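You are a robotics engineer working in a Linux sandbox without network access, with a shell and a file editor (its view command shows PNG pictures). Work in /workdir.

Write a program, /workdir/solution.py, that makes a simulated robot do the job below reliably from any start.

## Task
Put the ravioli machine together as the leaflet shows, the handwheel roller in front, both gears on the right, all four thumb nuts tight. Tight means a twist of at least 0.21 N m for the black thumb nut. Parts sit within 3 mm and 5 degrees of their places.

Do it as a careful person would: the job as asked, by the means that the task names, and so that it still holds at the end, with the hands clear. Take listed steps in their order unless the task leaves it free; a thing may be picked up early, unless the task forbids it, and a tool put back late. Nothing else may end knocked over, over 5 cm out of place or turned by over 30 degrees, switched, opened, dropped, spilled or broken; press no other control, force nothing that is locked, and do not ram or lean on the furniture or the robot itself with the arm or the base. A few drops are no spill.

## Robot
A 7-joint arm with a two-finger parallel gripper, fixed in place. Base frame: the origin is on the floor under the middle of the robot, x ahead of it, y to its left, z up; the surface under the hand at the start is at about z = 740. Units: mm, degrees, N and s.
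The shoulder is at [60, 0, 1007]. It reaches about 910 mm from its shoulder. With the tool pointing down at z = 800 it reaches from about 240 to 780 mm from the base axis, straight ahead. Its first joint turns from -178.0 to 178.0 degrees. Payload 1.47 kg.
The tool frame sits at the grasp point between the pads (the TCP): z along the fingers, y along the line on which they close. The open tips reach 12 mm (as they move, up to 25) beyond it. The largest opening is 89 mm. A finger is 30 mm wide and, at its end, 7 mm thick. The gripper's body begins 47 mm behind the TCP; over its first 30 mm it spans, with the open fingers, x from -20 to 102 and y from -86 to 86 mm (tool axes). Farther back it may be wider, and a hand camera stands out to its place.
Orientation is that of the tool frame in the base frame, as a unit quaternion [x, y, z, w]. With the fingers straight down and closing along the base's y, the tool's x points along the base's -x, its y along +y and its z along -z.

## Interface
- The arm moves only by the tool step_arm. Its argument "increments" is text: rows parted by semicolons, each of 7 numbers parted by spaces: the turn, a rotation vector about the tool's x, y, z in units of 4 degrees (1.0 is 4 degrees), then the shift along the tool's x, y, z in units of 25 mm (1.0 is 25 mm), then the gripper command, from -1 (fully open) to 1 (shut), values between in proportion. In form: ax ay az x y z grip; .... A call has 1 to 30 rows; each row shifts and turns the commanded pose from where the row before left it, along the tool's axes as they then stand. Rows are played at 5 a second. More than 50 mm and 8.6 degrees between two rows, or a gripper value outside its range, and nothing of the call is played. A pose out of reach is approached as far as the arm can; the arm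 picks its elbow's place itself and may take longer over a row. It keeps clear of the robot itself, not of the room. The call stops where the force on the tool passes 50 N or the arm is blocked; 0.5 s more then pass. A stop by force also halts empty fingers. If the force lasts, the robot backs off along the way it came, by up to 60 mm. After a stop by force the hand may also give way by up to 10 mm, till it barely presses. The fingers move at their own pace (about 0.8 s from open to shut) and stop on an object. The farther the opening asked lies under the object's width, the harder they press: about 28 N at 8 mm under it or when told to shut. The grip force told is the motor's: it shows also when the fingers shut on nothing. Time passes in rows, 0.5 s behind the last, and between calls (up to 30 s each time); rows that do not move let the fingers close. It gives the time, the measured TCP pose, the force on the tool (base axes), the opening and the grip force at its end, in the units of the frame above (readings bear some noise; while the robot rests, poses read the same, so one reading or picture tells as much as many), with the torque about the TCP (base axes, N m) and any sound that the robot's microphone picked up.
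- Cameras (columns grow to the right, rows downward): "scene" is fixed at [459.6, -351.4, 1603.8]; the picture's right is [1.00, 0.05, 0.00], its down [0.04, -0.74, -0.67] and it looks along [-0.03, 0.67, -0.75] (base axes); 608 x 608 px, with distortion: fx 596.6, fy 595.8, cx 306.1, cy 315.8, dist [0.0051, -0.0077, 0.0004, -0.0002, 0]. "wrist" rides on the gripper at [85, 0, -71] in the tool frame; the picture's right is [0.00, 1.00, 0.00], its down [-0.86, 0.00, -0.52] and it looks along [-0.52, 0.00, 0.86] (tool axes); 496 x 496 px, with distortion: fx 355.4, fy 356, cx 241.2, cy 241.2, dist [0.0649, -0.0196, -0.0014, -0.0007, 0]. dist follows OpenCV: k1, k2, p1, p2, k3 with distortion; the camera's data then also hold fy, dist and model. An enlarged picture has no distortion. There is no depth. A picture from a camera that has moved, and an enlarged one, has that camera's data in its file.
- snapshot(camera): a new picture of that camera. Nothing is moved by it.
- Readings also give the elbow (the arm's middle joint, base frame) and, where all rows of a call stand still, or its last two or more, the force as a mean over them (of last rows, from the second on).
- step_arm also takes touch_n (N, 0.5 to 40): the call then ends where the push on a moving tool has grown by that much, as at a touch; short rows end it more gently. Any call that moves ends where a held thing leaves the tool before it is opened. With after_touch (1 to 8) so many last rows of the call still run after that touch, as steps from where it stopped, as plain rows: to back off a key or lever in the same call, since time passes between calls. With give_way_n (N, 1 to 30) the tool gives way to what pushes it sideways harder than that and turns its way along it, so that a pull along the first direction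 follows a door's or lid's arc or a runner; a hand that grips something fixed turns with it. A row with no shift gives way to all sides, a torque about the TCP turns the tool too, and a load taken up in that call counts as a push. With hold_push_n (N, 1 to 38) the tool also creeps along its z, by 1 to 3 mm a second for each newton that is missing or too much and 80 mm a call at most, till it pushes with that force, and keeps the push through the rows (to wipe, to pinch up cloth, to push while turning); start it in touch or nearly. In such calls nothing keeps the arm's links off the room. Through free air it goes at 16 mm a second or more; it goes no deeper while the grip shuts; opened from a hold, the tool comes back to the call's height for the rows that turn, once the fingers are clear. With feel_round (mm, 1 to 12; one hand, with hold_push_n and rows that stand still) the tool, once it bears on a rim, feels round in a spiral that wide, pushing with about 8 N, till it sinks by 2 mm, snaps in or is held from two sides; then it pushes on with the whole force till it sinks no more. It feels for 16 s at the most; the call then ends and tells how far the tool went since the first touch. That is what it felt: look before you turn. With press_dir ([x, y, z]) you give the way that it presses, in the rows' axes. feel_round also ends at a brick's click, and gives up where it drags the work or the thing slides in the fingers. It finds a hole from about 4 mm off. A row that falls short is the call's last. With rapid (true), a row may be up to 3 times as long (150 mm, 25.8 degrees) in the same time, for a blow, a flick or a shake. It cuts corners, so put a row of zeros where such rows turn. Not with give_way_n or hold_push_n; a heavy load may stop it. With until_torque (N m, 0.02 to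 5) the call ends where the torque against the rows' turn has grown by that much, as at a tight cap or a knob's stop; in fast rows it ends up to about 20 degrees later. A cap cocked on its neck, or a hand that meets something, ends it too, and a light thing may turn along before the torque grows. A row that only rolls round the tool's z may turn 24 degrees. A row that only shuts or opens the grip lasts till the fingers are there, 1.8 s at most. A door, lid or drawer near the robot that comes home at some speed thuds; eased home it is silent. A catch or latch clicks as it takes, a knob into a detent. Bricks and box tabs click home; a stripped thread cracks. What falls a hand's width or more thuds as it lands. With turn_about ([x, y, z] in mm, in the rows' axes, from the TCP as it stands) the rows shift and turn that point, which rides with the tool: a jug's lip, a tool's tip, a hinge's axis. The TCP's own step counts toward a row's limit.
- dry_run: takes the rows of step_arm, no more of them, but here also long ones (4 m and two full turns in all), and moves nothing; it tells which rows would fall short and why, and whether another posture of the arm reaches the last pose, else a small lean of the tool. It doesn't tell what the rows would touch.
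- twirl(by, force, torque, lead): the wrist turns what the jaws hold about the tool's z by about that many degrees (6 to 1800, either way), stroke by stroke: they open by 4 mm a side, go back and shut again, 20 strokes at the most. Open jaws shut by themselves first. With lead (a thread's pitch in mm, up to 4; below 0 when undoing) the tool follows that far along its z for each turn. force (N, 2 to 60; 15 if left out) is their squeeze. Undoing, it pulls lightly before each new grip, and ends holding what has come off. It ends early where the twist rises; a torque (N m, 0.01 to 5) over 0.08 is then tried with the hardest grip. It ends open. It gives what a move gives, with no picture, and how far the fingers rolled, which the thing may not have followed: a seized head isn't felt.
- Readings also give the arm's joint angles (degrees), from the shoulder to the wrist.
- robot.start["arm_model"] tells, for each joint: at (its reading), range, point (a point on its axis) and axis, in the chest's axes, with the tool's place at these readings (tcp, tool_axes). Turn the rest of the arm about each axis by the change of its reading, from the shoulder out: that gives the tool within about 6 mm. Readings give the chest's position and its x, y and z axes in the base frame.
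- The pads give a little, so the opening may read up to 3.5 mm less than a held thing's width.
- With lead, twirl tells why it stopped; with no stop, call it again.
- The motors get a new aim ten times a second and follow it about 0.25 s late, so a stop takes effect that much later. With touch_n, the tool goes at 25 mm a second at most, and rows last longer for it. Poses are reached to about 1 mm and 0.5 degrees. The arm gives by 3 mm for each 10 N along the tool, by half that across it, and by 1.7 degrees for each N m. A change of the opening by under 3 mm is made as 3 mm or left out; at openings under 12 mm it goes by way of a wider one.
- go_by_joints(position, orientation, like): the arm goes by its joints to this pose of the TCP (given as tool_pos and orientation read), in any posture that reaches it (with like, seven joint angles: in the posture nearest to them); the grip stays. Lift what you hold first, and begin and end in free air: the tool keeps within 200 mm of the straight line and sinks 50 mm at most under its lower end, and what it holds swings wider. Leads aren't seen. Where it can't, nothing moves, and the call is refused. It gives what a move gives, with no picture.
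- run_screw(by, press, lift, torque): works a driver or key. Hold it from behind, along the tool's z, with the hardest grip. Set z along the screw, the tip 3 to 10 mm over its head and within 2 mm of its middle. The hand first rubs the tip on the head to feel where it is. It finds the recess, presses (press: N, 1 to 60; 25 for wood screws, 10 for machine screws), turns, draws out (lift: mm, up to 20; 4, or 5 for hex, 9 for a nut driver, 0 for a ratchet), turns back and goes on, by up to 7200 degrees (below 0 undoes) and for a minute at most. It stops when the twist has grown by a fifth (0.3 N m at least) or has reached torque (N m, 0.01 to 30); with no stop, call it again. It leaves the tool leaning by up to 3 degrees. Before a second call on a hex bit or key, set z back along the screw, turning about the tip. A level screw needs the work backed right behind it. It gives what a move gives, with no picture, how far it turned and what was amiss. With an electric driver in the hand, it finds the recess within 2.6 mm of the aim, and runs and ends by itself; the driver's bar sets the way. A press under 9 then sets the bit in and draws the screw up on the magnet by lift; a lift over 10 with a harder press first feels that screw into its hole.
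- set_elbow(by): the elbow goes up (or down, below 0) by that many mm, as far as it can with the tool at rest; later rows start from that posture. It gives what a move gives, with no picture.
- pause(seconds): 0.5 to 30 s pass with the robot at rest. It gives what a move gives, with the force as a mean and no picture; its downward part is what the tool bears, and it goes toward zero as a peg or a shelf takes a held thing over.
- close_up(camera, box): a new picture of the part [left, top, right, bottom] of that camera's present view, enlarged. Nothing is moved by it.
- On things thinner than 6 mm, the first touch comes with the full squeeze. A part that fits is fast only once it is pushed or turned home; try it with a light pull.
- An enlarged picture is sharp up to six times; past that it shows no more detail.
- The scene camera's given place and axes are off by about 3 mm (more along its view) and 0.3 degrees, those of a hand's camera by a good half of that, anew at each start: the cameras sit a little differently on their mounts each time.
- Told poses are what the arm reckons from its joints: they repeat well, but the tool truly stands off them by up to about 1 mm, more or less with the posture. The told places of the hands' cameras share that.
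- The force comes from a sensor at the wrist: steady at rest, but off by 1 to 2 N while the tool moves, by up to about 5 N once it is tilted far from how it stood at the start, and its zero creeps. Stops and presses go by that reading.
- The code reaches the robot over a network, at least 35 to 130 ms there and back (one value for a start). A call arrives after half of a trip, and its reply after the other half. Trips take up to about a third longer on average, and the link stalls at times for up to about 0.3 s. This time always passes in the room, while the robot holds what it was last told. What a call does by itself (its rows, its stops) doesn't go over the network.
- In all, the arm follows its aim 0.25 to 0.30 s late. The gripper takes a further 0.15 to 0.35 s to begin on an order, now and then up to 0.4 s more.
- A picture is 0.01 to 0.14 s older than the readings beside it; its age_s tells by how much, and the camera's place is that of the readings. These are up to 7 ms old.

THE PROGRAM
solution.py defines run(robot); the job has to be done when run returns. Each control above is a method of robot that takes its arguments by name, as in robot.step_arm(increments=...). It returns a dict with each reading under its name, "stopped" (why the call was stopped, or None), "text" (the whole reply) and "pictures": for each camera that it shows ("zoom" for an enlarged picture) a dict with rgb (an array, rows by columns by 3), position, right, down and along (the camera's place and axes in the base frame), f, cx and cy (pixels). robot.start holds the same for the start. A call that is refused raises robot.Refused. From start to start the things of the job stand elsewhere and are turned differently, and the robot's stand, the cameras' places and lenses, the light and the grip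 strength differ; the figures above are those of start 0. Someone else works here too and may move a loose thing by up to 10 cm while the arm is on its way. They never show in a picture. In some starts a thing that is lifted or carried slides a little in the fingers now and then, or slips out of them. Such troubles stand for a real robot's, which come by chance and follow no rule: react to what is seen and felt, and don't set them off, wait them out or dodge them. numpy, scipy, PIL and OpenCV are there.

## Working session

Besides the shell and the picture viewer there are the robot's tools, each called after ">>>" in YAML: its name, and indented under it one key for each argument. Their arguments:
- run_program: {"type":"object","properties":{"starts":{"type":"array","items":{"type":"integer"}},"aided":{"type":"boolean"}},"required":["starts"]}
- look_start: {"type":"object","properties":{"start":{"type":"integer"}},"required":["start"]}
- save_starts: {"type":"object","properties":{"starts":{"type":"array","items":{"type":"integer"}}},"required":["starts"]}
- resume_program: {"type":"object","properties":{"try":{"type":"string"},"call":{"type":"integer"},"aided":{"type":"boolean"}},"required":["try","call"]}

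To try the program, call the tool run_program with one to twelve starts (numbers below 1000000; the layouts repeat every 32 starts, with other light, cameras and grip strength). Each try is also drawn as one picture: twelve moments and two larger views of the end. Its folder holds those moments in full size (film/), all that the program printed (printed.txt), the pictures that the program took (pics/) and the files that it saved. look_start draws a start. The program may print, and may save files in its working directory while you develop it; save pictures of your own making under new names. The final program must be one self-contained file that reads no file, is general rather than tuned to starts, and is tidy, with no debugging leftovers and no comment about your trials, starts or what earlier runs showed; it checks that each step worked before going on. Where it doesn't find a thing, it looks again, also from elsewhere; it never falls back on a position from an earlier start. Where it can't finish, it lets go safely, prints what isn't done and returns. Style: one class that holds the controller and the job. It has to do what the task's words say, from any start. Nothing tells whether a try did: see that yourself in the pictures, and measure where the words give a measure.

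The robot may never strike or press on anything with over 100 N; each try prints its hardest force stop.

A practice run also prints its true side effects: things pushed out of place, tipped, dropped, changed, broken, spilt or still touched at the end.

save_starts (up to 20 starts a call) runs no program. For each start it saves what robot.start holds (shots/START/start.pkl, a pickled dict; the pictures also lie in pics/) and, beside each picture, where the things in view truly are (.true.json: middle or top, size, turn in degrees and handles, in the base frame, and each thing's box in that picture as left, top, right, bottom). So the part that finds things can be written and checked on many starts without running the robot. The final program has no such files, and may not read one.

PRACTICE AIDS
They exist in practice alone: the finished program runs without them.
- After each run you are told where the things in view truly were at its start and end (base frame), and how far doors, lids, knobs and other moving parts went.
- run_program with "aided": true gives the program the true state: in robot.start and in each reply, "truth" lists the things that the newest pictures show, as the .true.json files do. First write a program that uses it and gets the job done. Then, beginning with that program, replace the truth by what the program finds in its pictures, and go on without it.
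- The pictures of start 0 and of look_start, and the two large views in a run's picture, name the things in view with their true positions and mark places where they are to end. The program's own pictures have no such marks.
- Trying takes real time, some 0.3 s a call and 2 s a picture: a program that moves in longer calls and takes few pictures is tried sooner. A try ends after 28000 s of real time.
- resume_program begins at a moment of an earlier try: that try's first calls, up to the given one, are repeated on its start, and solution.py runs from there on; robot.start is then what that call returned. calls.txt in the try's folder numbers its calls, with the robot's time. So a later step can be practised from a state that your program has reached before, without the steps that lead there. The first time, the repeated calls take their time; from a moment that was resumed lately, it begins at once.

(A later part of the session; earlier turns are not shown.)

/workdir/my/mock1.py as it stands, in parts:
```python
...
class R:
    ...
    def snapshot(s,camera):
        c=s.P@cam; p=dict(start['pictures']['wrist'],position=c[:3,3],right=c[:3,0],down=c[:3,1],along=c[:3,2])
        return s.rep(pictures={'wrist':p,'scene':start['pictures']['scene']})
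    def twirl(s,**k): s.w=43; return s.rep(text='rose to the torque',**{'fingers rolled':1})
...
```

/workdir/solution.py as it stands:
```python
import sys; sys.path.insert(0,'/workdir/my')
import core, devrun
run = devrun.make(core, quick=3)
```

>>> run_program:
  starts: [2,10,12,15]
  aided: true

```text
start 2: the program ran to its end; ended at 1068 s after 386 calls; force stops 0; side effects: none; picture: runs/026_start2/film.png
truly, at the start (base frame, mm): white lower bearing middle [146.0, 460.0, 751.0], turned -90.0 degrees; blue upper bearing middle [189.0, 774.0, 751.0], turned -9.0 degrees; white lower bearing middle [236.0, 586.0, 751.0], turned -163.0 degrees; blue upper bearing middle [247.0, 487.0, 751.0], turned -19.0 degrees; white lower bearing middle [347.0, 488.0, 751.0], turned 145.0 degrees; blue upper bearing middle [395.0, 453.0, 751.0], turned -136.0 degrees; white lower bearing middle [560.0, 531.0, 751.0], turned 80.0 degrees; blue upper bearing middle [144.0, 596.0, 751.0], turned -85.0 degrees; handwheel roller middle [366.0, 600.0, 776.0], turned -35.0 degrees; plain roller middle [424.0, 657.0, 776.0], turned -35.0 degrees; catch pan middle [694.0, 23.0, 750.0], turned 171.0 degrees; yellow finger guard middle [731.0, 183.0, 771.0], turned -60.0 degrees; clamp bar middle [518.0, 239.0, 754.0], turned -129.0 degrees; yellow finger guard middle [765.0, 203.0, 771.0], turned -60.0 degrees; clamp bar middle [568.0, 128.0, 754.0], turned -46.0 degrees; filling hopper middle [880.0, 287.0, 772.0], turned 60.0 degrees
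truly, at the end (base frame, mm): white lower bearing middle [609.0, 348.0, 827.0], turned -45.0 degrees; blue upper bearing middle [609.0, 348.0, 849.0], turned -44.0 degrees; white lower bearing middle [451.0, 431.0, 827.0], turned 135.0 degrees; blue upper bearing middle [489.0, 467.0, 849.0], turned -45.0 degrees; blue upper bearing middle [572.0, 310.0, 849.0], turned 135.0 degrees; white lower bearing middle [572.0, 310.0, 827.0], turned -45.0 degrees; blue upper bearing middle [452.0, 431.0, 849.0], turned -45.0 degrees; handwheel roller middle [506.0, 376.0, 838.0], turned -45.0 degrees; plain roller middle [554.0, 403.0, 838.0], turned -45.0 degrees; catch pan middle [530.0, 390.0, 758.0], turned 134.0 degrees; yellow finger guard middle [573.0, 431.0, 833.0], turned -45.0 degrees; clamp bar middle [591.0, 329.0, 874.0], turned 135.0 degrees; yellow finger guard middle [488.0, 346.0, 833.0], turned 135.0 degrees; clamp bar middle [471.0, 449.0, 874.0], turned -45.0 degrees; filling hopper middle [532.0, 389.0, 904.0], turned 135.0 degrees; black thumb nut middle [548.0, 286.0, 889.0], turned 135.0 degrees

start 10: the program ran to its end; ended at 1045 s after 368 calls; force stops 0; side effects: none; picture: runs/026_start10/film.png
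truly, at the start (base frame, mm): white lower bearing middle [193.0, 587.0, 751.0], turned 151.0 degrees; blue upper bearing middle [292.0, 500.0, 751.0], turned 114.0 degrees; white lower bearing middle [112.0, 699.0, 751.0], turned -15.0 degrees; blue upper bearing middle [331.0, 456.0, 751.0], turned 168.0 degrees; white lower bearing middle [117.0, 590.0, 751.0], turned -96.0 degrees; blue upper bearing middle [453.0, 682.0, 751.0], turned -95.0 degrees; white lower bearing middle [492.0, 609.0, 751.0], turned -153.0 degrees; blue upper bearing middle [51.0, 608.0, 751.0], turned -18.0 degrees; handwheel roller middle [277.0, 645.0, 776.0], turned -48.0 degrees; plain roller middle [345.0, 689.0, 776.0], turned -48.0 degrees; catch pan middle [711.0, 59.0, 750.0], turned 41.0 degrees; yellow finger guard middle [746.0, 256.0, 771.0], turned -73.0 degrees; clamp bar middle [510.0, 253.0, 754.0], turned 50.0 degrees; yellow finger guard middle [784.0, 268.0, 771.0], turned -73.0 degrees; clamp bar middle [607.0, 175.0, 754.0], turned -45.0 degrees; filling hopper middle [655.0, 370.0, 772.0], turned 51.0 degrees
truly, at the end (base frame, mm): white lower bearing middle [454.0, 503.0, 827.0], turned 135.0 degrees; blue upper bearing middle [415.0, 466.0, 849.0], turned 135.0 degrees; white lower bearing middle [574.0, 383.0, 827.0], turned -45.0 degrees; blue upper bearing middle [574.0, 383.0, 849.0], turned 135.0 degrees; white lower bearing middle [416.0, 466.0, 827.0], turned 135.0 degrees; blue upper bearing middle [537.0, 345.0, 849.0], turned 135.0 degrees; white lower bearing middle [536.0, 345.0, 827.0], turned 135.0 degrees; blue upper bearing middle [454.0, 503.0, 849.0], turned -45.0 degrees; handwheel roller middle [470.0, 411.0, 838.0], turned -45.0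 degrees; plain roller middle [520.0, 438.0, 838.0], turned -45.0 degrees; catch pan middle [495.0, 426.0, 758.0], turned 135.0 degrees; yellow finger guard middle [537.0, 467.0, 833.0], turned 135.0 degrees; clamp bar middle [555.0, 365.0, 874.0], turned -45.0 degrees; yellow finger guard middle [452.0, 382.0, 833.0], turned 135.0 degrees; clamp bar middle [435.0, 485.0, 874.0], turned -45.0 degrees; filling hopper middle [495.0, 424.0, 904.0], turned 135.0 degrees

start 12: the program ran to its end; ended at 900 s after 345 calls; force stops 0; side effects: none; picture: runs/026_start12/film.png
truly, at the start (base frame, mm): white lower bearing middle [212.0, 374.0, 751.0], turned -77.0 degrees; blue upper bearing middle [300.0, 228.0, 751.0], turned -7.0 degrees; white lower bearing middle [376.0, 266.0, 751.0], turned 106.0 degrees; blue upper bearing middle [148.0, 358.0, 751.0], turned -63.0 degrees; white lower bearing middle [620.0, 327.0, 751.0], turned 79.0 degrees; blue upper bearing middle [356.0, 124.0, 751.0], turned -111.0 degrees; white lower bearing middle [476.0, 289.0, 751.0], turned -59.0 degrees; blue upper bearing middle [485.0, 110.0, 751.0], turned 103.0 degrees; handwheel roller middle [347.0, 402.0, 776.0], turned -46.0 degrees; plain roller middle [415.0, 447.0, 776.0], turned -46.0 degrees; catch pan middle [820.0, -230.0, 750.0], turned -35.0 degrees; yellow finger guard middle [830.0, -50.0, 771.0], turned -49.0 degrees; clamp bar middle [652.0, 11.0, 754.0], turned -49.0 degrees; yellow finger guard middle [860.0, -24.0, 771.0], turned -49.0 degrees; clamp bar middle [662.0, -70.0, 754.0], turned 123.0 degrees; filling hopper middle [914.0, 24.0, 772.0], turned -46.0 degrees
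truly, at the end (base frame, mm): white lower bearing middle [522.0, 218.0, 827.0], turned -45.0 degrees; blue upper bearing middle [522.0, 218.0, 849.0], turned -46.0 degrees; white lower bearing middle [559.0, 256.0, 827.0], turned 135.0 degrees; blue upper bearing middle [560.0, 255.0, 849.0], turned -45.0 degrees; white lower bearing middle [642.0, 98.0, 827.0], turned 135.0 degrees; blue upper bearing middle [680.0, 136.0, 849.0], turned -45.0 degrees; white lower bearing middle [680.0, 136.0, 827.0], turned -45.0 degrees; blue upper bearing middle [642.0, 98.0, 849.0], turned 135.0 degrees; handwheel roller middle [576.0, 164.0, 838.0], turned -45.0 degrees; plain roller middle [625.0, 191.0, 838.0], turned -45.0 degrees; catch pan middle [601.0, 179.0, 758.0], turned -45.0 degrees; yellow finger guard middle [643.0, 220.0, 833.0], turned -45.0 degrees; clamp bar middle [662.0, 117.0, 874.0], turned -45.0 degrees; yellow finger guard middle [559.0, 134.0, 833.0], turned 135.0 degrees; clamp bar middle [542.0, 237.0, 874.0], turned 135.0 degrees; filling hopper middle [603.0, 176.0, 904.0], turned -45.0 degrees

start 15: the program ran to its end; ended at 968 s after 375 calls; force stops 0; side effects: none; picture: runs/026_start15/film.png
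truly, at the start (base frame, mm): white lower bearing middle [373.0, 523.0, 751.0], turned -18.0 degrees; blue upper bearing middle [431.0, 372.0, 751.0], turned 66.0 degrees; white lower bearing middle [426.0, 522.0, 751.0], turned 173.0 degrees; blue upper bearing middle [363.0, 442.0, 751.0], turned -49.0 degrees; white lower bearing middle [351.0, 354.0, 751.0], turned -80.0 degrees; blue upper bearing middle [478.0, 443.0, 751.0], turned 141.0 degrees; white lower bearing middle [350.0, -139.0, 751.0], turned 112.0 degrees; blue upper bearing middle [417.0, 119.0, 751.0], turned -54.0 degrees; handwheel roller middle [554.0, 331.0, 776.0], turned -85.0 degrees; plain roller middle [635.0, 323.0, 776.0], turned -85.0 degrees; catch pan middle [410.0, -422.0, 750.0], turned 134.0 degrees; yellow finger guard middle [580.0, -291.0, 771.0], turned -108.0 degrees; clamp bar middle [519.0, -175.0, 754.0], turned -93.0 degrees; yellow finger guard middle [618.0, -304.0, 771.0], turned -108.0 degrees; clamp bar middle [463.0, -260.0, 754.0], turned -68.0 degrees; filling hopper middle [712.0, -61.0, 772.0], turned 82.0 degrees
truly, at the end (base frame, mm): blue upper bearing middle [524.0, -86.0, 849.0], turned 90.0 degrees; blue upper bearing middle [523.0, 85.0, 849.0], turned -90.0 degrees; white lower bearing middle [576.0, -85.0, 827.0], turned -90.0 degrees; blue upper bearing middle [576.0, 84.0, 849.0], turned 91.0 degrees; white lower bearing middle [523.0, -85.0, 827.0], turned 90.0 degrees; blue upper bearing middle [576.0, -85.0, 849.0], turned -90.0 degrees; handwheel roller middle [523.0, 7.0, 838.0], turned -90.0 degrees; plain roller middle [577.0, -7.0, 838.0], turned -90.0 degrees; catch pan middle [550.0, 1.0, 758.0], turned -90.0 degrees; yellow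 finger guard middle [610.0, 0.0, 833.0], turned -90.0 degrees; clamp bar middle [550.0, -85.0, 874.0], turned -90.0 degrees; yellow finger guard middle [490.0, 1.0, 833.0], turned -90.0 degrees; clamp bar middle [550.0, 85.0, 874.0], turned -90.0 degrees; filling hopper middle [549.0, 1.0, 904.0], turned -90.0 degrees; black thumb nut middle [610.0, 85.0, 881.0], turned 36.0 degrees; black thumb nut middle [610.0, -85.0, 889.0], turned -135.0 degrees
```

```bash
cd /workdir/my; for n in 2 10 12 15; do echo "--- $n"; ./lg 026 $n s 30; done
```

```text
--- 2
== #63 white bearing -> [-85.0 -26.5  76.0]  from [-347.5  -69.6    0.0] w25 c0.0 tilt0 | seat drop 0.0 tilt0 (2s cpu)
   #74 203s step_FEEL [-85.4 -26.5 108.9] F[-5.0  4.3  9.3] w25.2 ['the tool went since the first touch: [-0.7, -0.1, -0.1]']
== #92 white bearing -> [ 85.0 -26.5  76.0]  from [-78.9 121.9   0.0] w33 c2.8 tilt5 | STAGE drop 0.0 tilt0 (20s cpu)
== #136 handwheel roller -> [  0.0 -26.5  98.0]  from [-257.8   33.2   36.0] w52 c0.0 tilt7 | seat drop 0.0 tilt60 (1s cpu)
REFUSED go_by_joints [ 27.7  -0.6   0.0 136.1 -46.9 -20.5 -53.8] from [ 62.3  36.2   0.4  75.3  -1.3  60.7 -81.4]
== #197 blue bearing -> [ 85.0 -26.5  98.0]  from [-140.7  -51.1    0.0] w38 c3.7 tilt30 | STAGE drop 0.0 tilt30 (17s cpu)
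Setback: the blue bearing slipped out of the fingers.
== #244 guard -> [  0.0 -60.0  68.0]  from [298.3  35.7   6.0] w4 c2.2 tilt30 | seat drop 12.0 tilt30 (3s cpu)
REFUSED go_by_joints [ 25.5  23.1   0.0  65.1  28.7 101.1  74.0] from [ 24.8  64.9   1.0  39.1 -31.9  75.8 -86.6]
REFUSED go_by_joints [25.2 44.0  0.5 52.1 -1.6 88.5 -6.3] from [ 24.8  64.9   1.0  39.1 -31.9  75.8 -86.6]
== #339 nut -> [ 85.0 -60.0 132.0]  from [ -99.5 -122.7    0.0] w27 c0.8 tilt15 | STAGE drop 0.0 tilt15 (10s cpu)
== #366 hopper -> [  0.0   0.0 132.0]  from [319.6 176.4  -0.0] w3 c3.5 tilt46 | seat drop 0.0 tilt46 (0s cpu)
The machine is put together.
END robot 1068s wall 1745s
--- 10
== #47 white bearing -> [-85.0  26.5  76.0]  from [-328.3  -97.7    0.0] w25 c0.0 tilt0 | seat drop 0.0 tilt0 (3s cpu)
   #59 156s step_FEEL [-84.5  25.7 109.5] F[0.1 0.3 0.6] w24.8 ['the tool went since the first touch: [-0.4, -0.7, 0.2]', 'stopped in row 3: it sank a
== #89 white bearing -> [ 85.0 -26.5  76.0]  from [-132.9  128.4    0.0] w33 c0.8 tilt15 | STAGE drop 0.0 tilt15 (16s cpu)
== #195 blue bearing -> [ 85.0 -26.5  98.0]  from [-211.4  152.6    0.0] w33 c1.7 tilt30 | STAGE drop 0.0 tilt30 (15s cpu)
== #224 guard -> [ 0.0 60.0 68.0]  from [297.3  58.2   6.0] w4 c2.1 tilt16 | seat drop 15.0 tilt15 (4s cpu)
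REFUSED go_by_joints [ 47.2  28.0   0.0  80.6 -19.2  58.5 -77.6] from [17.9 47.5 -1.0 52.2 16.4 76.8 87.0]
== #275 bar -> [ 85.0  -0.0 120.0]  from [ 132.3 -109.9    0.0] w24 c0.8 tilt15 | seat drop 0.0 tilt15 (0s cpu)
   #289 720s step_FEEL [ 83.9  -1.3 151.4] F[-0.1 -0.8 -0.3] w24.1 ['the tool went since the first touch: [-0.9, 0.4, -0.3]', 'stopped in row 3: it sa
== #350 hopper -> [  0.0  -0.0 132.0]  from [152.5  75.1  -0.0] w3 c2.0 tilt0 | seat drop 0.0 tilt0 (0s cpu)
The machine is put together.
END robot 1044s wall 1655s
--- 12
== #124 handwheel roller -> [  0.0 -26.5  98.0]  from [-330.6  -19.6   36.0] w52 c0.0 tilt0 | seat drop 0.0 tilt60 (0s cpu)
REFUSED go_by_joints [ -8.2  12.7   0.0 128.6 -82.7 -44.5 -44.2] from [ 50.0   6.8   3.7 115.9  -0.4  57.4 -80.0]
REFUSED go_by_joints [ -8.2  12.7   0.0 128.6 -82.7 -44.5 -44.2] from [ 21.1   9.9   1.8 122.0 -41.6   6.8 -61.7]
== #216 guard -> [  0.0 -60.0  68.0]  from [329.2  43.7   6.0] w4 c3.0 tilt45 | seat drop 12.0 tilt45 (3s cpu)
REFUSED go_by_joints [ -1.4  26.5   0.0  77.7  30.9 109.0  44.8] from [ 11.4  55.4 -11.4  68.6 -65.7  32.2 -68.2]
== #298 nut -> [ 85.0  60.0 132.0]  from [-144.2 -147.4   -0.0] w27 c0.0 tilt0 | seat drop 0.0 tilt0 (0s cpu)
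   #311 843s step_FEEL [ 85.1  59.8 168.1] F[-0.8 -0.8  9.7] w26.7 ['the tool went since the first touch: [-0.4, 0.0, -0.5]']
== #326 hopper -> [  0.0   0.0 132.0]  from [330.1 110.6  -0.0] w3 c3.5 tilt46 | seat drop 0.0 tilt46 (0s cpu)
The machine is put together.
END robot 900s wall 1434s
--- 15
== #82 white bearing -> [-85.0 -26.5  76.0]  from [-521.1 -123.3    0.0] w25 c0.0 tilt0 | seat drop 0.0 tilt0 (2s cpu)
   #93 223s step_FEEL [-85.1 -26.9 110.3] F[ 0.1 -0.8  0.5] w25.2 ['the tool went since the first touch: [-0.8, -0.1, 0.1]', 'stopped in row 3: it san
== #159 blue bearing -> [-85.0  26.5  98.0]  from [-442.6  -71.5   -0.0] w25 c1.0 tilt0 | seat drop 0.0 tilt0 (3s cpu)
   #171 395s step_FEEL [-84.4  25.7 139.5] F[ 0.6 -0.3  1.2] w24.8 ['the tool went since the first touch: [-0.9, -0.7, 0.2]', 'stopped in row 3: it sa
== #203 blue bearing -> [ 85.0 -26.5  98.0]  from [-371.0 -117.8   -0.0] w25 c1.0 tilt0 | seat drop 16.0 tilt0 (1s cpu)
Setback: the fingers missed the blue bearing.
== #279 bar -> [ 85.0   0.0 120.0]  from [174.7 -31.3  -0.0] w24 c2.5 tilt45 | seat drop 0.0 tilt45 (0s cpu)
REFUSED go_by_joints [ -2.2 -10.7   0.0 145.3  74.6   1.7 -76.2] from [-47.4   9.7   6.3 147.9 -61.3 -29.2  27.4]
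REFUSED go_by_joints [ -2.2 -10.7   0.0 145.3  74.6   1.7 -76.2] from [-29.3  -0.5   6.5 146.6   2.4 -13.7 -20.7]
== #328 nut -> [ 85.0  60.0 132.0]  from [ -56.9 -201.0    0.0] w27 c0.0 tilt0 | seat drop 0.0 tilt0 (0s cpu)
   #340 901s step_FEEL [ 84.6  58.8 168.2] F[ 0.9 -0.5  0.9] w26.8 ['the tool went since the first touch: [-1.1, -0.1, -7.8]', 'stopped in row 3: it s
== #356 hopper -> [ -0.0   0.0 132.0]  from [ 60.2 162.3   0.0] w56 c0.0 tilt0 | seat drop 0.0 tilt0 (0s cpu)
The machine is put together.
END robot 968s wall 1624s
```

View /workdir/runs/026_start12/film.png

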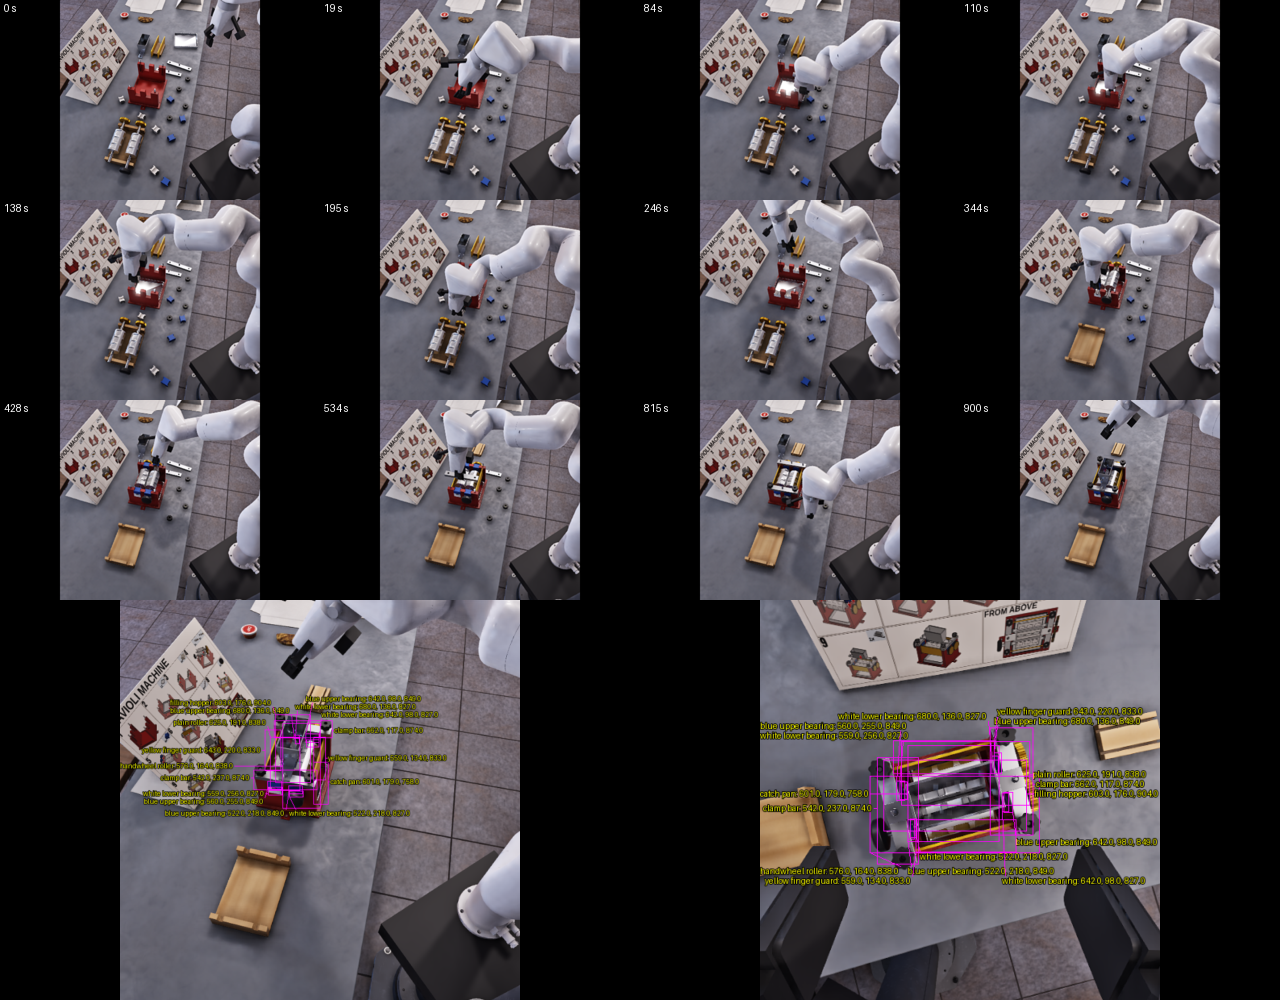

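```bash
cd /workdir; cp solution.py my/stub_solution.py; cp my/core.py solution.py; head -30 solution.py
```

```text
"""Put the ravioli machine together as the leaflet shows.

The program fits shape models to the edges in the hand camera's pictures, plans
each grip against those shapes and the arm's reach, sets each part in under a
force guard and looks again to see that it sits.  Units: mm, degrees, N.
"""
import itertools
from contextlib import suppress
from functools import lru_cache
from types import SimpleNamespace as Record

import cv2
import numpy as np
from scipy.spatial.transform import Rotation

TABLE = 740.0
X, Y, Z = np.eye(3)
SIDES = (-1, 1)


# ---------------------------------------------------------------------------
# Poses (4 x 4 matrices)

def shift(x=0.0, y=0.0, z=0.0):
    pose = np.eye(4)
    pose[:3, 3] = x, y, z
    return pose


def turn(axis, degrees):
```

>>> run_program:
  starts: [36,37,39,40]

```text
start 36: the program ran to its end; ended at 1407 s after 354 calls; force stops 0; side effects: none; picture: runs/027_start36/film.png
truly, at the start (base frame, mm): white lower bearing middle [16.0, 600.0, 751.0], turned 164.0 degrees; blue upper bearing middle [186.0, 462.0, 751.0], turned 111.0 degrees; white lower bearing middle [208.0, 316.0, 751.0], turned -157.0 degrees; blue upper bearing middle [480.0, 477.0, 751.0], turned 107.0 degrees; white lower bearing middle [109.0, 514.0, 751.0], turned 61.0 degrees; blue upper bearing middle [107.0, 412.0, 751.0], turned 108.0 degrees; white lower bearing middle [269.0, 288.0, 751.0], turned -157.0 degrees; blue upper bearing middle [325.0, 411.0, 751.0], turned 75.0 degrees; handwheel roller middle [251.0, 584.0, 776.0], turned -42.0 degrees; plain roller middle [315.0, 634.0,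 776.0], turned -42.0 degrees; catch pan middle [613.0, -85.0, 750.0], turned 44.0 degrees; yellow finger guard middle [663.0, 135.0, 771.0], turned -51.0 degrees; clamp bar middle [718.0, -26.0, 754.0], turned -148.0 degrees; yellow finger guard middle [694.0, 160.0, 771.0], turned -51.0 degrees; clamp bar middle [547.0, 207.0, 754.0], turned -46.0 degrees; filling hopper middle [860.0, 230.0, 772.0], turned -4.0 degrees
truly, at the end (base frame, mm): white lower bearing middle [418.0, 398.0, 827.0], turned 135.0 degrees; blue upper bearing middle [381.0, 360.0, 849.0], turned 135.0 degrees; white lower bearing middle [501.0, 240.0, 827.0], turned 135.0 degrees; blue upper bearing middle [418.0, 397.0, 849.0], turned 136.0 degrees; white lower bearing middle [380.0, 360.0, 827.0], turned -45.0 degrees; blue upper bearing middle [538.0, 277.0, 849.0], turned 135.0 degrees; white lower bearing middle [538.0, 277.0, 827.0], turned 135.0 degrees; blue upper bearing middle [501.0, 240.0, 849.0], turned -45.0 degrees; handwheel roller middle [435.0, 305.0, 838.0], turned -45.0 degrees; plain roller middle [483.0, 332.0, 838.0], turned -45.0 degrees; catch pan middle [459.0, 319.0, 758.0], turned -45.0 degrees; yellow finger guard middle [503.0, 360.0, 833.0], turned -45.0 degrees; clamp bar middle [400.0, 379.0, 874.0], turned -45.0 degrees; yellow finger guard middle [418.0, 276.0, 833.0], turned -45.0 degrees; clamp bar middle [520.0, 259.0, 874.0], turned -45.0 degrees; filling hopper middle [459.0, 319.0, 904.0], turned 135.0 degrees
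The machine is put together.

start 37: the program ran to its end; ended at 1501 s after 384 calls; force stops 0; side effects: none; picture: runs/027_start37/film.png
truly, at the start (base frame, mm): white lower bearing middle [394.0, -28.0, 751.0], turned -133.0 degrees; blue upper bearing middle [437.0, -74.0, 751.0], turned -159.0 degrees; white lower bearing middle [457.0, 30.0, 751.0], turned -32.0 degrees; blue upper bearing middle [690.0, -38.0, 751.0], turned -67.0 degrees; white lower bearing middle [615.0, 9.0, 751.0], turned 7.0 degrees; blue upper bearing middle [533.0, -388.0, 751.0], turned 60.0 degrees; white lower bearing middle [306.0, -166.0, 751.0], turned 108.0 degrees; blue upper bearing middle [498.0, -291.0, 751.0], turned -72.0 degrees; handwheel roller middle [566.0, -138.0, 776.0], turned -135.0 degrees; plain roller middle [613.0, -205.0, 776.0], turned -135.0 degrees; catch pan middle [-13.0, -686.0, 750.0], turned 131.0 degrees; yellow finger guard middle [158.0, -531.0, 771.0], turned -137.0 degrees; clamp bar middle [5.0, -508.0, 754.0], turned -122.0 degrees; yellow finger guard middle [185.0, -560.0, 771.0], turned -137.0 degrees; clamp bar middle [85.0, -426.0, 754.0], turned -135.0 degrees; filling hopper middle [225.0, -734.0, 772.0], turned -67.0 degrees
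truly, at the end (base frame, mm): white lower bearing middle [312.0, -433.0, 827.0], turned -135.0 degrees; blue upper bearing middle [395.0, -274.0, 849.0], turned -135.0 degrees; white lower bearing middle [432.0, -312.0, 827.0], turned -135.0 degrees; blue upper bearing middle [432.0, -312.0, 849.0], turned -135.0 degrees; white lower bearing middle [395.0, -274.0, 827.0], turned 45.0 degrees; blue upper bearing middle [275.0, -395.0, 849.0], turned 46.0 degrees; white lower bearing middle [275.0, -395.0, 827.0], turned 45.0 degrees; blue upper bearing middle [312.0, -433.0, 849.0], turned -135.0 degrees; handwheel roller middle [341.0, -329.0, 838.0], turned -135.0 degrees; plain roller middle [367.0, -378.0, 838.0], turned -135.0 degrees; catch pan middle [355.0, -354.0, 758.0], turned -135.0 degrees; yellow finger guard middle [396.0, -396.0, 833.0], turned -135.0 degrees; clamp bar middle [294.0, -414.0, 874.0], turned -135.0 degrees; yellow finger guard middle [312.0, -311.0, 833.0], turned -135.0 degrees; clamp bar middle [414.0, -294.0, 874.0], turned -134.0 degrees; filling hopper middle [354.0, -354.0, 904.0], turned -135.0 degrees
The machine is put together.

start 39: the program ran to its end; ended at 1660 s after 419 calls; force stops 0; side effects: none; picture: runs/027_start39/film.png
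truly, at the start (base frame, mm): white lower bearing middle [9.0, 659.0, 751.0], turned -70.0 degrees; blue upper bearing middle [233.0, 484.0, 751.0], turned 131.0 degrees; white lower bearing middle [443.0, 585.0, 751.0], turned -116.0 degrees; blue upper bearing middle [188.0, 655.0, 751.0], turned 137.0 degrees; white lower bearing middle [253.0, 421.0, 751.0], turned -18.0 degrees; blue upper bearing middle [288.0, 460.0, 751.0], turned 25.0 degrees; white lower bearing middle [128.0, 569.0, 751.0], turned 138.0 degrees; blue upper bearing middle [114.0, 637.0, 751.0], turned 81.0 degrees; handwheel roller middle [279.0, 684.0, 776.0], turned -45.0 degrees; plain roller middle [345.0, 731.0, 776.0], turned -45.0 degrees; catch pan middle [723.0, 23.0, 750.0], turned -50.0 degrees; yellow finger guard middle [695.0, 205.0, 771.0], turned -48.0 degrees; clamp bar middle [379.0, 228.0, 754.0], turned 41.0 degrees; yellow finger guard middle [725.0, 231.0, 771.0], turned -48.0 degrees; clamp bar middle [579.0, 171.0, 754.0], turned -26.0 degrees; filling hopper middle [634.0, 345.0, 772.0], turned 47.0 degrees
truly, at the end (base frame, mm): white lower bearing middle [574.0, 383.0, 827.0], turned -45.0 degrees; blue upper bearing middle [453.0, 503.0, 849.0], turned 135.0 degrees; white lower bearing middle [536.0, 345.0, 827.0], turned -45.0 degrees; blue upper bearing middle [416.0, 466.0, 849.0], turned 135.0 degrees; white lower bearing middle [453.0, 503.0, 827.0], turned -45.0 degrees; blue upper bearing middle [574.0, 383.0, 849.0], turned -45.0 degrees; white lower bearing middle [416.0, 466.0, 827.0], turned 135.0 degrees; blue upper bearing middle [536.0, 345.0, 849.0], turned -46.0 degrees; handwheel roller middle [471.0, 411.0, 838.0], turned -45.0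 degrees; plain roller middle [519.0, 438.0, 838.0], turned -45.0 degrees; catch pan middle [494.0, 426.0, 758.0], turned -45.0 degrees; yellow finger guard middle [537.0, 467.0, 833.0], turned -45.0 degrees; clamp bar middle [555.0, 364.0, 874.0], turned 135.0 degrees; yellow finger guard middle [453.0, 381.0, 833.0], turned 135.0 degrees; clamp bar middle [436.0, 484.0, 874.0], turned -45.0 degrees; filling hopper middle [496.0, 425.0, 904.0], turned -45.0 degrees
Setback: the pan does not sit right.
Setback: the fingers met something at the bar.
Setback: the nut does not get tight.
Setback: the nut is caught.
The machine is put together.

start 40: the program ran to its end; ended at 1531 s after 367 calls; force stops 0; side effects: none; picture: runs/027_start40/film.png
truly, at the start (base frame, mm): white lower bearing middle [73.0, 703.0, 751.0], turned 176.0 degrees; blue upper bearing middle [127.0, 559.0, 751.0], turned 49.0 degrees; white lower bearing middle [235.0, 468.0, 751.0], turned 43.0 degrees; blue upper bearing middle [53.0, 518.0, 751.0], turned -107.0 degrees; white lower bearing middle [105.0, 482.0, 751.0], turned 97.0 degrees; blue upper bearing middle [204.0, 525.0, 751.0], turned 176.0 degrees; white lower bearing middle [0.0, 669.0, 751.0], turned 94.0 degrees; blue upper bearing middle [436.0, 564.0, 751.0], turned -5.0 degrees; handwheel roller middle [246.0, 610.0, 776.0], turned -45.0 degrees; plain roller middle [313.0, 656.0, 776.0], turned -45.0 degrees; catch pan middle [748.0, -21.0, 750.0], turned 63.0 degrees; yellow finger guard middle [637.0, 202.0, 771.0], turned -48.0 degrees; clamp bar middle [380.0, 318.0, 754.0], turned 51.0 degrees; yellow finger guard middle [667.0, 228.0, 771.0], turned -48.0 degrees; clamp bar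 middle [474.0, 160.0, 754.0], turned -36.0 degrees; filling hopper middle [796.0, 272.0, 772.0], turned 102.0 degrees
truly, at the end (base frame, mm): white lower bearing middle [501.0, 311.0, 827.0], turned 135.0 degrees; blue upper bearing middle [381.0, 431.0, 849.0], turned -46.0 degrees; white lower bearing middle [418.0, 468.0, 827.0], turned -45.0 degrees; blue upper bearing middle [538.0, 348.0, 849.0], turned 135.0 degrees; white lower bearing middle [381.0, 431.0, 827.0], turned 135.0 degrees; blue upper bearing middle [418.0, 468.0, 849.0], turned 136.0 degrees; white lower bearing middle [539.0, 348.0, 827.0], turned -45.0 degrees; blue upper bearing middle [501.0, 310.0, 849.0], turned -45.0 degrees; handwheel roller middle [436.0, 376.0, 838.0], turned -45.0 degrees; plain roller middle [484.0, 403.0, 838.0], turned -45.0 degrees; catch pan middle [458.0, 390.0, 758.0], turned 135.0 degrees; yellow finger guard middle [502.0, 432.0, 833.0], turned -45.0 degrees; clamp bar middle [520.0, 330.0, 874.0], turned -45.0 degrees; yellow finger guard middle [418.0, 346.0, 833.0], turned -45.0 degrees; clamp bar middle [400.0, 450.0, 874.0], turned -45.0 degrees; filling hopper middle [460.0, 390.0, 904.0], turned 135.0 degrees
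The machine is put together.
```

```bash
cd /workdir; mkdir -p my/versions; cp solution.py my/versions/v1.py; ls runs/027_start39; head -5 runs/027_start39/calls.txt | cut -c1-250; grep -n twirl runs/027_start39/calls.txt | cut -c1-250
```

```text
calls.txt
film
film.png
pics
printed.txt
solution.py
1 0.1 s snapshot
2 2.6 s go_by_joints
3 2.6 s snapshot
4 4.4 s go_by_joints
5 4.5 s snapshot
311:311 749.9 s twirl
312:312 811.6 s twirl
313:313 838.2 s twirl
314:314 850.4 s twirl
330:330 944.9 s twirl
331:331 1007.1 s twirl
332:332 1041.6 s twirl
333:333 1054.1 s twirl
349:349 1145.8 s twirl
350:350 1208.3 s twirl
351:351 1243.3 s twirl
352:352 1255.2 s twirl
369:369 1347.9 s twirl
370:370 1409.7 s twirl
371:371 1445.0 s twirl
372:372 1479.3 s twirl
373:373 1512.0 s twirl
374:374 1546.5 s twirl
375:375 1579.9 s twirl
397:397 1624.5 s twirl
```

View /workdir/runs/027_start39/film.png

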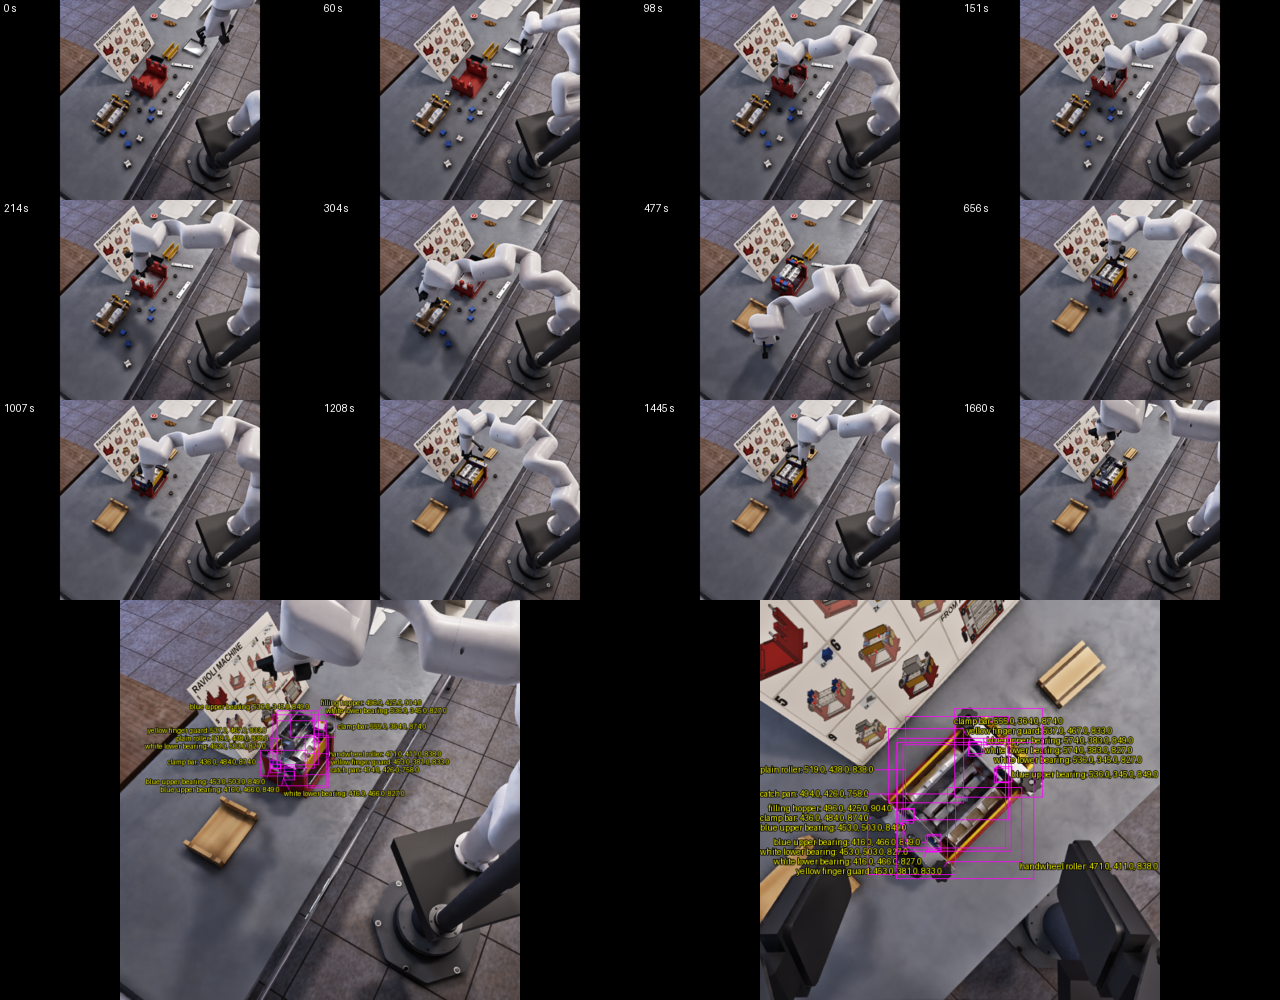

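```bash
cd /workdir; cat > solution.py <<'E'
SKIP=('time_s','orientation','gripper_force','joint angles','elbow','chest position','chest axes','truth','joints allow')
def show(r):
    print(' | '.join(l for l in r['text'].split('\n') if not l.startswith(SKIP)))
def run(robot):
    show(robot.start)
    for k in range(4):
        show(robot.twirl(by=1800, force=15, torque=0.32, lead=1.25))
    r=robot.snapshot(camera='wrist')
    print([(t['centre'],t['tilt']) for t in r.get('truth') or [] if 'nut' in t['name']])
    r=robot.snapshot(camera='scene')
    print([(t['centre'],t['tilt']) for t in r.get('truth') or [] if 'nut' in t['name']])
E
grep -n "twirl" -A3 runs/026_start2/log.txt | cut -c1-330 | head -20; grep -n "twirl" runs/026_start1[025]/log.txt | cut -c1-330 | head -20
```

```text
348:   #305 809s twirl [-85.7  58.8 165.6] F[-0.2 -0.4  0.1] w41.2 ['fingers rolled: 1090.0', 'strokes: 7']
349:   #306 872s twirl [-85.1  58.9 162.3] F[-0.2 -0.4 -0.2] w41.2 ['fingers rolled: 890.0', 'strokes: 6']
350:   #307 898s twirl [-85.9  59.8 161.8] F[-0.2 -0.8 -0.2] w41.2 ['fingers rolled: 139.0', 'strokes: 3', 'stopped: the twist at the wrist rose to the torque asked for']
351:   #308 911s twirl [-86.1  59.8 161.7] F[-0.1 -0.5  0.0] w41.2 ['fingers rolled: 1.0', 'strokes: 2', 'stopped: the twist at the wrist rose to the torque asked for']
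352-   #309 912s step_ [-86.1  59.8 161.7] F[-0.1 -0.5 -0.1] w44.0 
353-   #310 915s step_ [-85.3  59.8 252.7] F[ 0.0 -0.4 -0.1] w44.0 
354-frame error [-0.4 -0.9 -0.1] [-0.0 -0.0 -0.1]
runs/026_start10/log.txt:342:   #304 812s twirl [-85.4  59.5 166.0] F[ 0.1 -0.5  0.2] w41.2 ['fingers rolled: 1080.0', 'strokes: 7']
runs/026_start10/log.txt:343:   #305 876s twirl [-85.2  60.0 164.3] F[-0.2 -0.8 -0.2] w41.2 ['fingers rolled: 900.0', 'strokes: 6']
runs/026_start10/log.txt:344:   #306 910s twirl [-85.1  60.3 164.2] F[-0.4 -0.5 -0.1] w41.2 ['fingers rolled: 182.0', 'strokes: 4', 'stopped: the twist at the wrist rose to the torque asked for']
runs/026_start10/log.txt:345:   #307 922s twirl [-85.3  60.6 164.2] F[-0.1 -0.7  0.0] w41.2 ['fingers rolled: 0.0', 'strokes: 2', 'stopped: the twist at the wrist rose to the torque asked for']
runs/026_start12/log.txt:318:   #278 662s twirl [-84.8  60.0 164.9] F[0.4 0.7 0.7] w40.8 ['fingers rolled: 1060.0', 'strokes: 7']
runs/026_start12/log.txt:319:   #279 725s twirl [-84.9  60.2 162.3] F[0.3 1.1 0.6] w41.1 ['fingers rolled: 900.0', 'strokes: 6']
runs/026_start12/log.txt:320:   #280 761s twirl [-85.1  60.8 161.9] F[0.3 0.6 0.5] w41.1 ['fingers rolled: 227.0', 'strokes: 4', 'stopped: the twist at the wrist rose to the torque asked for']
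runs/026_start12/log.txt:321:   #281 774s twirl [-85.0  60.9 161.8] F[0.4 0.6 0.4] w41.1 ['fingers rolled: 0.0', 'strokes: 2', 'stopped: the twist at the wrist rose to the torque asked for']
runs/026_start15/log.txt:345:   #308 740s twirl [-85.1  61.1 166.5] F[ 0.6 -0.5  0.5] w41.2 ['fingers rolled: 1080.0', 'strokes: 7']
runs/026_start15/log.txt:346:   #309 803s twirl [-84.5  60.6 163.8] F[ 0.8 -0.5  0.5] w41.2 ['fingers rolled: 920.0', 'strokes: 6']
runs/026_start15/log.txt:347:   #310 837s twirl [-84.6  61.1 163.9] F[ 0.5 -0.4  0.2] w41.2 ['fingers rolled: 163.0', 'strokes: 4', 'stopped: the twist at the wrist rose to the torque asked for']
runs/026_start15/log.txt:348:   #311 849s twirl [-84.9  61.4 163.9] F[ 0.7 -0.2  0.4] w41.2 ['fingers rolled: 1.0', 'strokes: 2', 'stopped: the twist at the wrist rose to the torque asked for']
```

>>> resume_program:
  try: "027_start39"
  call: 370
  aided: true

```text
start 39: the program ran to its end; ended at 1479 s after 6 calls; force stops 0; side effects: none; picture: runs/028_start39/film.png
truly, at the start (base frame, mm): white lower bearing middle [9.0, 659.0, 751.0], turned -70.0 degrees; blue upper bearing middle [233.0, 484.0, 751.0], turned 131.0 degrees; white lower bearing middle [443.0, 585.0, 751.0], turned -116.0 degrees; blue upper bearing middle [188.0, 655.0, 751.0], turned 137.0 degrees; white lower bearing middle [253.0, 421.0, 751.0], turned -18.0 degrees; blue upper bearing middle [288.0, 460.0, 751.0], turned 25.0 degrees; white lower bearing middle [128.0, 569.0, 751.0], turned 138.0 degrees; blue upper bearing middle [114.0, 637.0, 751.0], turned 81.0 degrees; handwheel roller middle [279.0, 684.0, 776.0], turned -45.0 degrees; plain roller middle [345.0, 731.0, 776.0], turned -45.0 degrees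; catch pan middle [723.0, 23.0, 750.0], turned -50.0 degrees; yellow finger guard middle [695.0, 205.0, 771.0], turned -48.0 degrees; clamp bar middle [379.0, 228.0, 754.0], turned 41.0 degrees; yellow finger guard middle [725.0, 231.0, 771.0], turned -48.0 degrees; clamp bar middle [579.0, 171.0, 754.0], turned -26.0 degrees; filling hopper middle [634.0, 345.0, 772.0], turned 47.0 degrees
truly, at the end (base frame, mm): white lower bearing middle [574.0, 383.0, 827.0], turned -45.0 degrees; blue upper bearing middle [454.0, 503.0, 849.0], turned 135.0 degrees; white lower bearing middle [536.0, 345.0, 827.0], turned -45.0 degrees; blue upper bearing middle [416.0, 466.0, 849.0], turned 136.0 degrees; white lower bearing middle [454.0, 503.0, 827.0], turned -45.0 degrees; blue upper bearing middle [574.0, 383.0, 849.0], turned -45.0 degrees; white lower bearing middle [416.0, 466.0, 827.0], turned 135.0 degrees; blue upper bearing middle [536.0, 346.0, 849.0], turned -45.0 degrees; handwheel roller middle [471.0, 411.0, 838.0], turned -45.0 degrees; plain roller middle [519.0, 438.0, 838.0], turned -45.0 degrees; catch pan middle [494.0, 426.0, 758.0], turned -45.0 degrees; yellow finger guard middle [538.0, 467.0, 833.0], turned -45.0 degrees; clamp bar middle [380.0, 230.0, 754.0], turned 43.0 degrees; yellow finger guard middle [452.0, 382.0, 833.0], turned 135.0 degrees; clamp bar middle [435.0, 485.0, 874.0], turned -45.0 degrees; filling hopper middle [634.0, 345.0, 772.0], turned 47.0 degrees
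tool_pos: [512.3, 321.4, 904.2] | wrist_force: [0.6, -0.7, 1.3] | mean force: [0.68, -0.7, 1.12] | torque: [0.1, 0.08, 0.0] | opening: 41.1 | fingers rolled: 900.0 | strokes: 6
tool_pos: [512.6, 321.9, 903.8] | wrist_force: [0.9, -0.9, 1.2] | mean force: [0.85, -0.63, 1.17] | torque: [0.13, 0.13, -0.01] | opening: 41.1 | fingers rolled: 213.0 | strokes: 4 | stopped: the twist at the wrist rose to the torque asked for
tool_pos: [512.7, 322.0, 903.8] | wrist_force: [0.7, -0.6, 1.0] | mean force: [0.7, -0.52, 1.15] | torque: [0.09, 0.1, 0.0] | opening: 41.1 | fingers rolled: 0.0 | strokes: 2 | stopped: the twist at the wrist rose to the torque asked for
tool_pos: [512.8, 322.4, 903.8] | wrist_force: [1.0, -0.6, 1.2] | mean force: [0.71, -0.68, 1.27] | torque: [0.09, 0.13, 0.0] | opening: 41.1 | fingers rolled: 1.0 | strokes: 2 | stopped: the twist at the wrist rose to the torque asked for
tool_pos: [512.9, 322.7, 903.8] | wrist_force: [0.9, -0.8, 1.3] | mean force: [0.75, -0.72, 1.19] | torque: [0.11, 0.13, 0.0] | opening: 41.1 | fingers rolled: 0.0 | strokes: 2 | stopped: the twist at the wrist rose to the torque asked for
[]
[]
```

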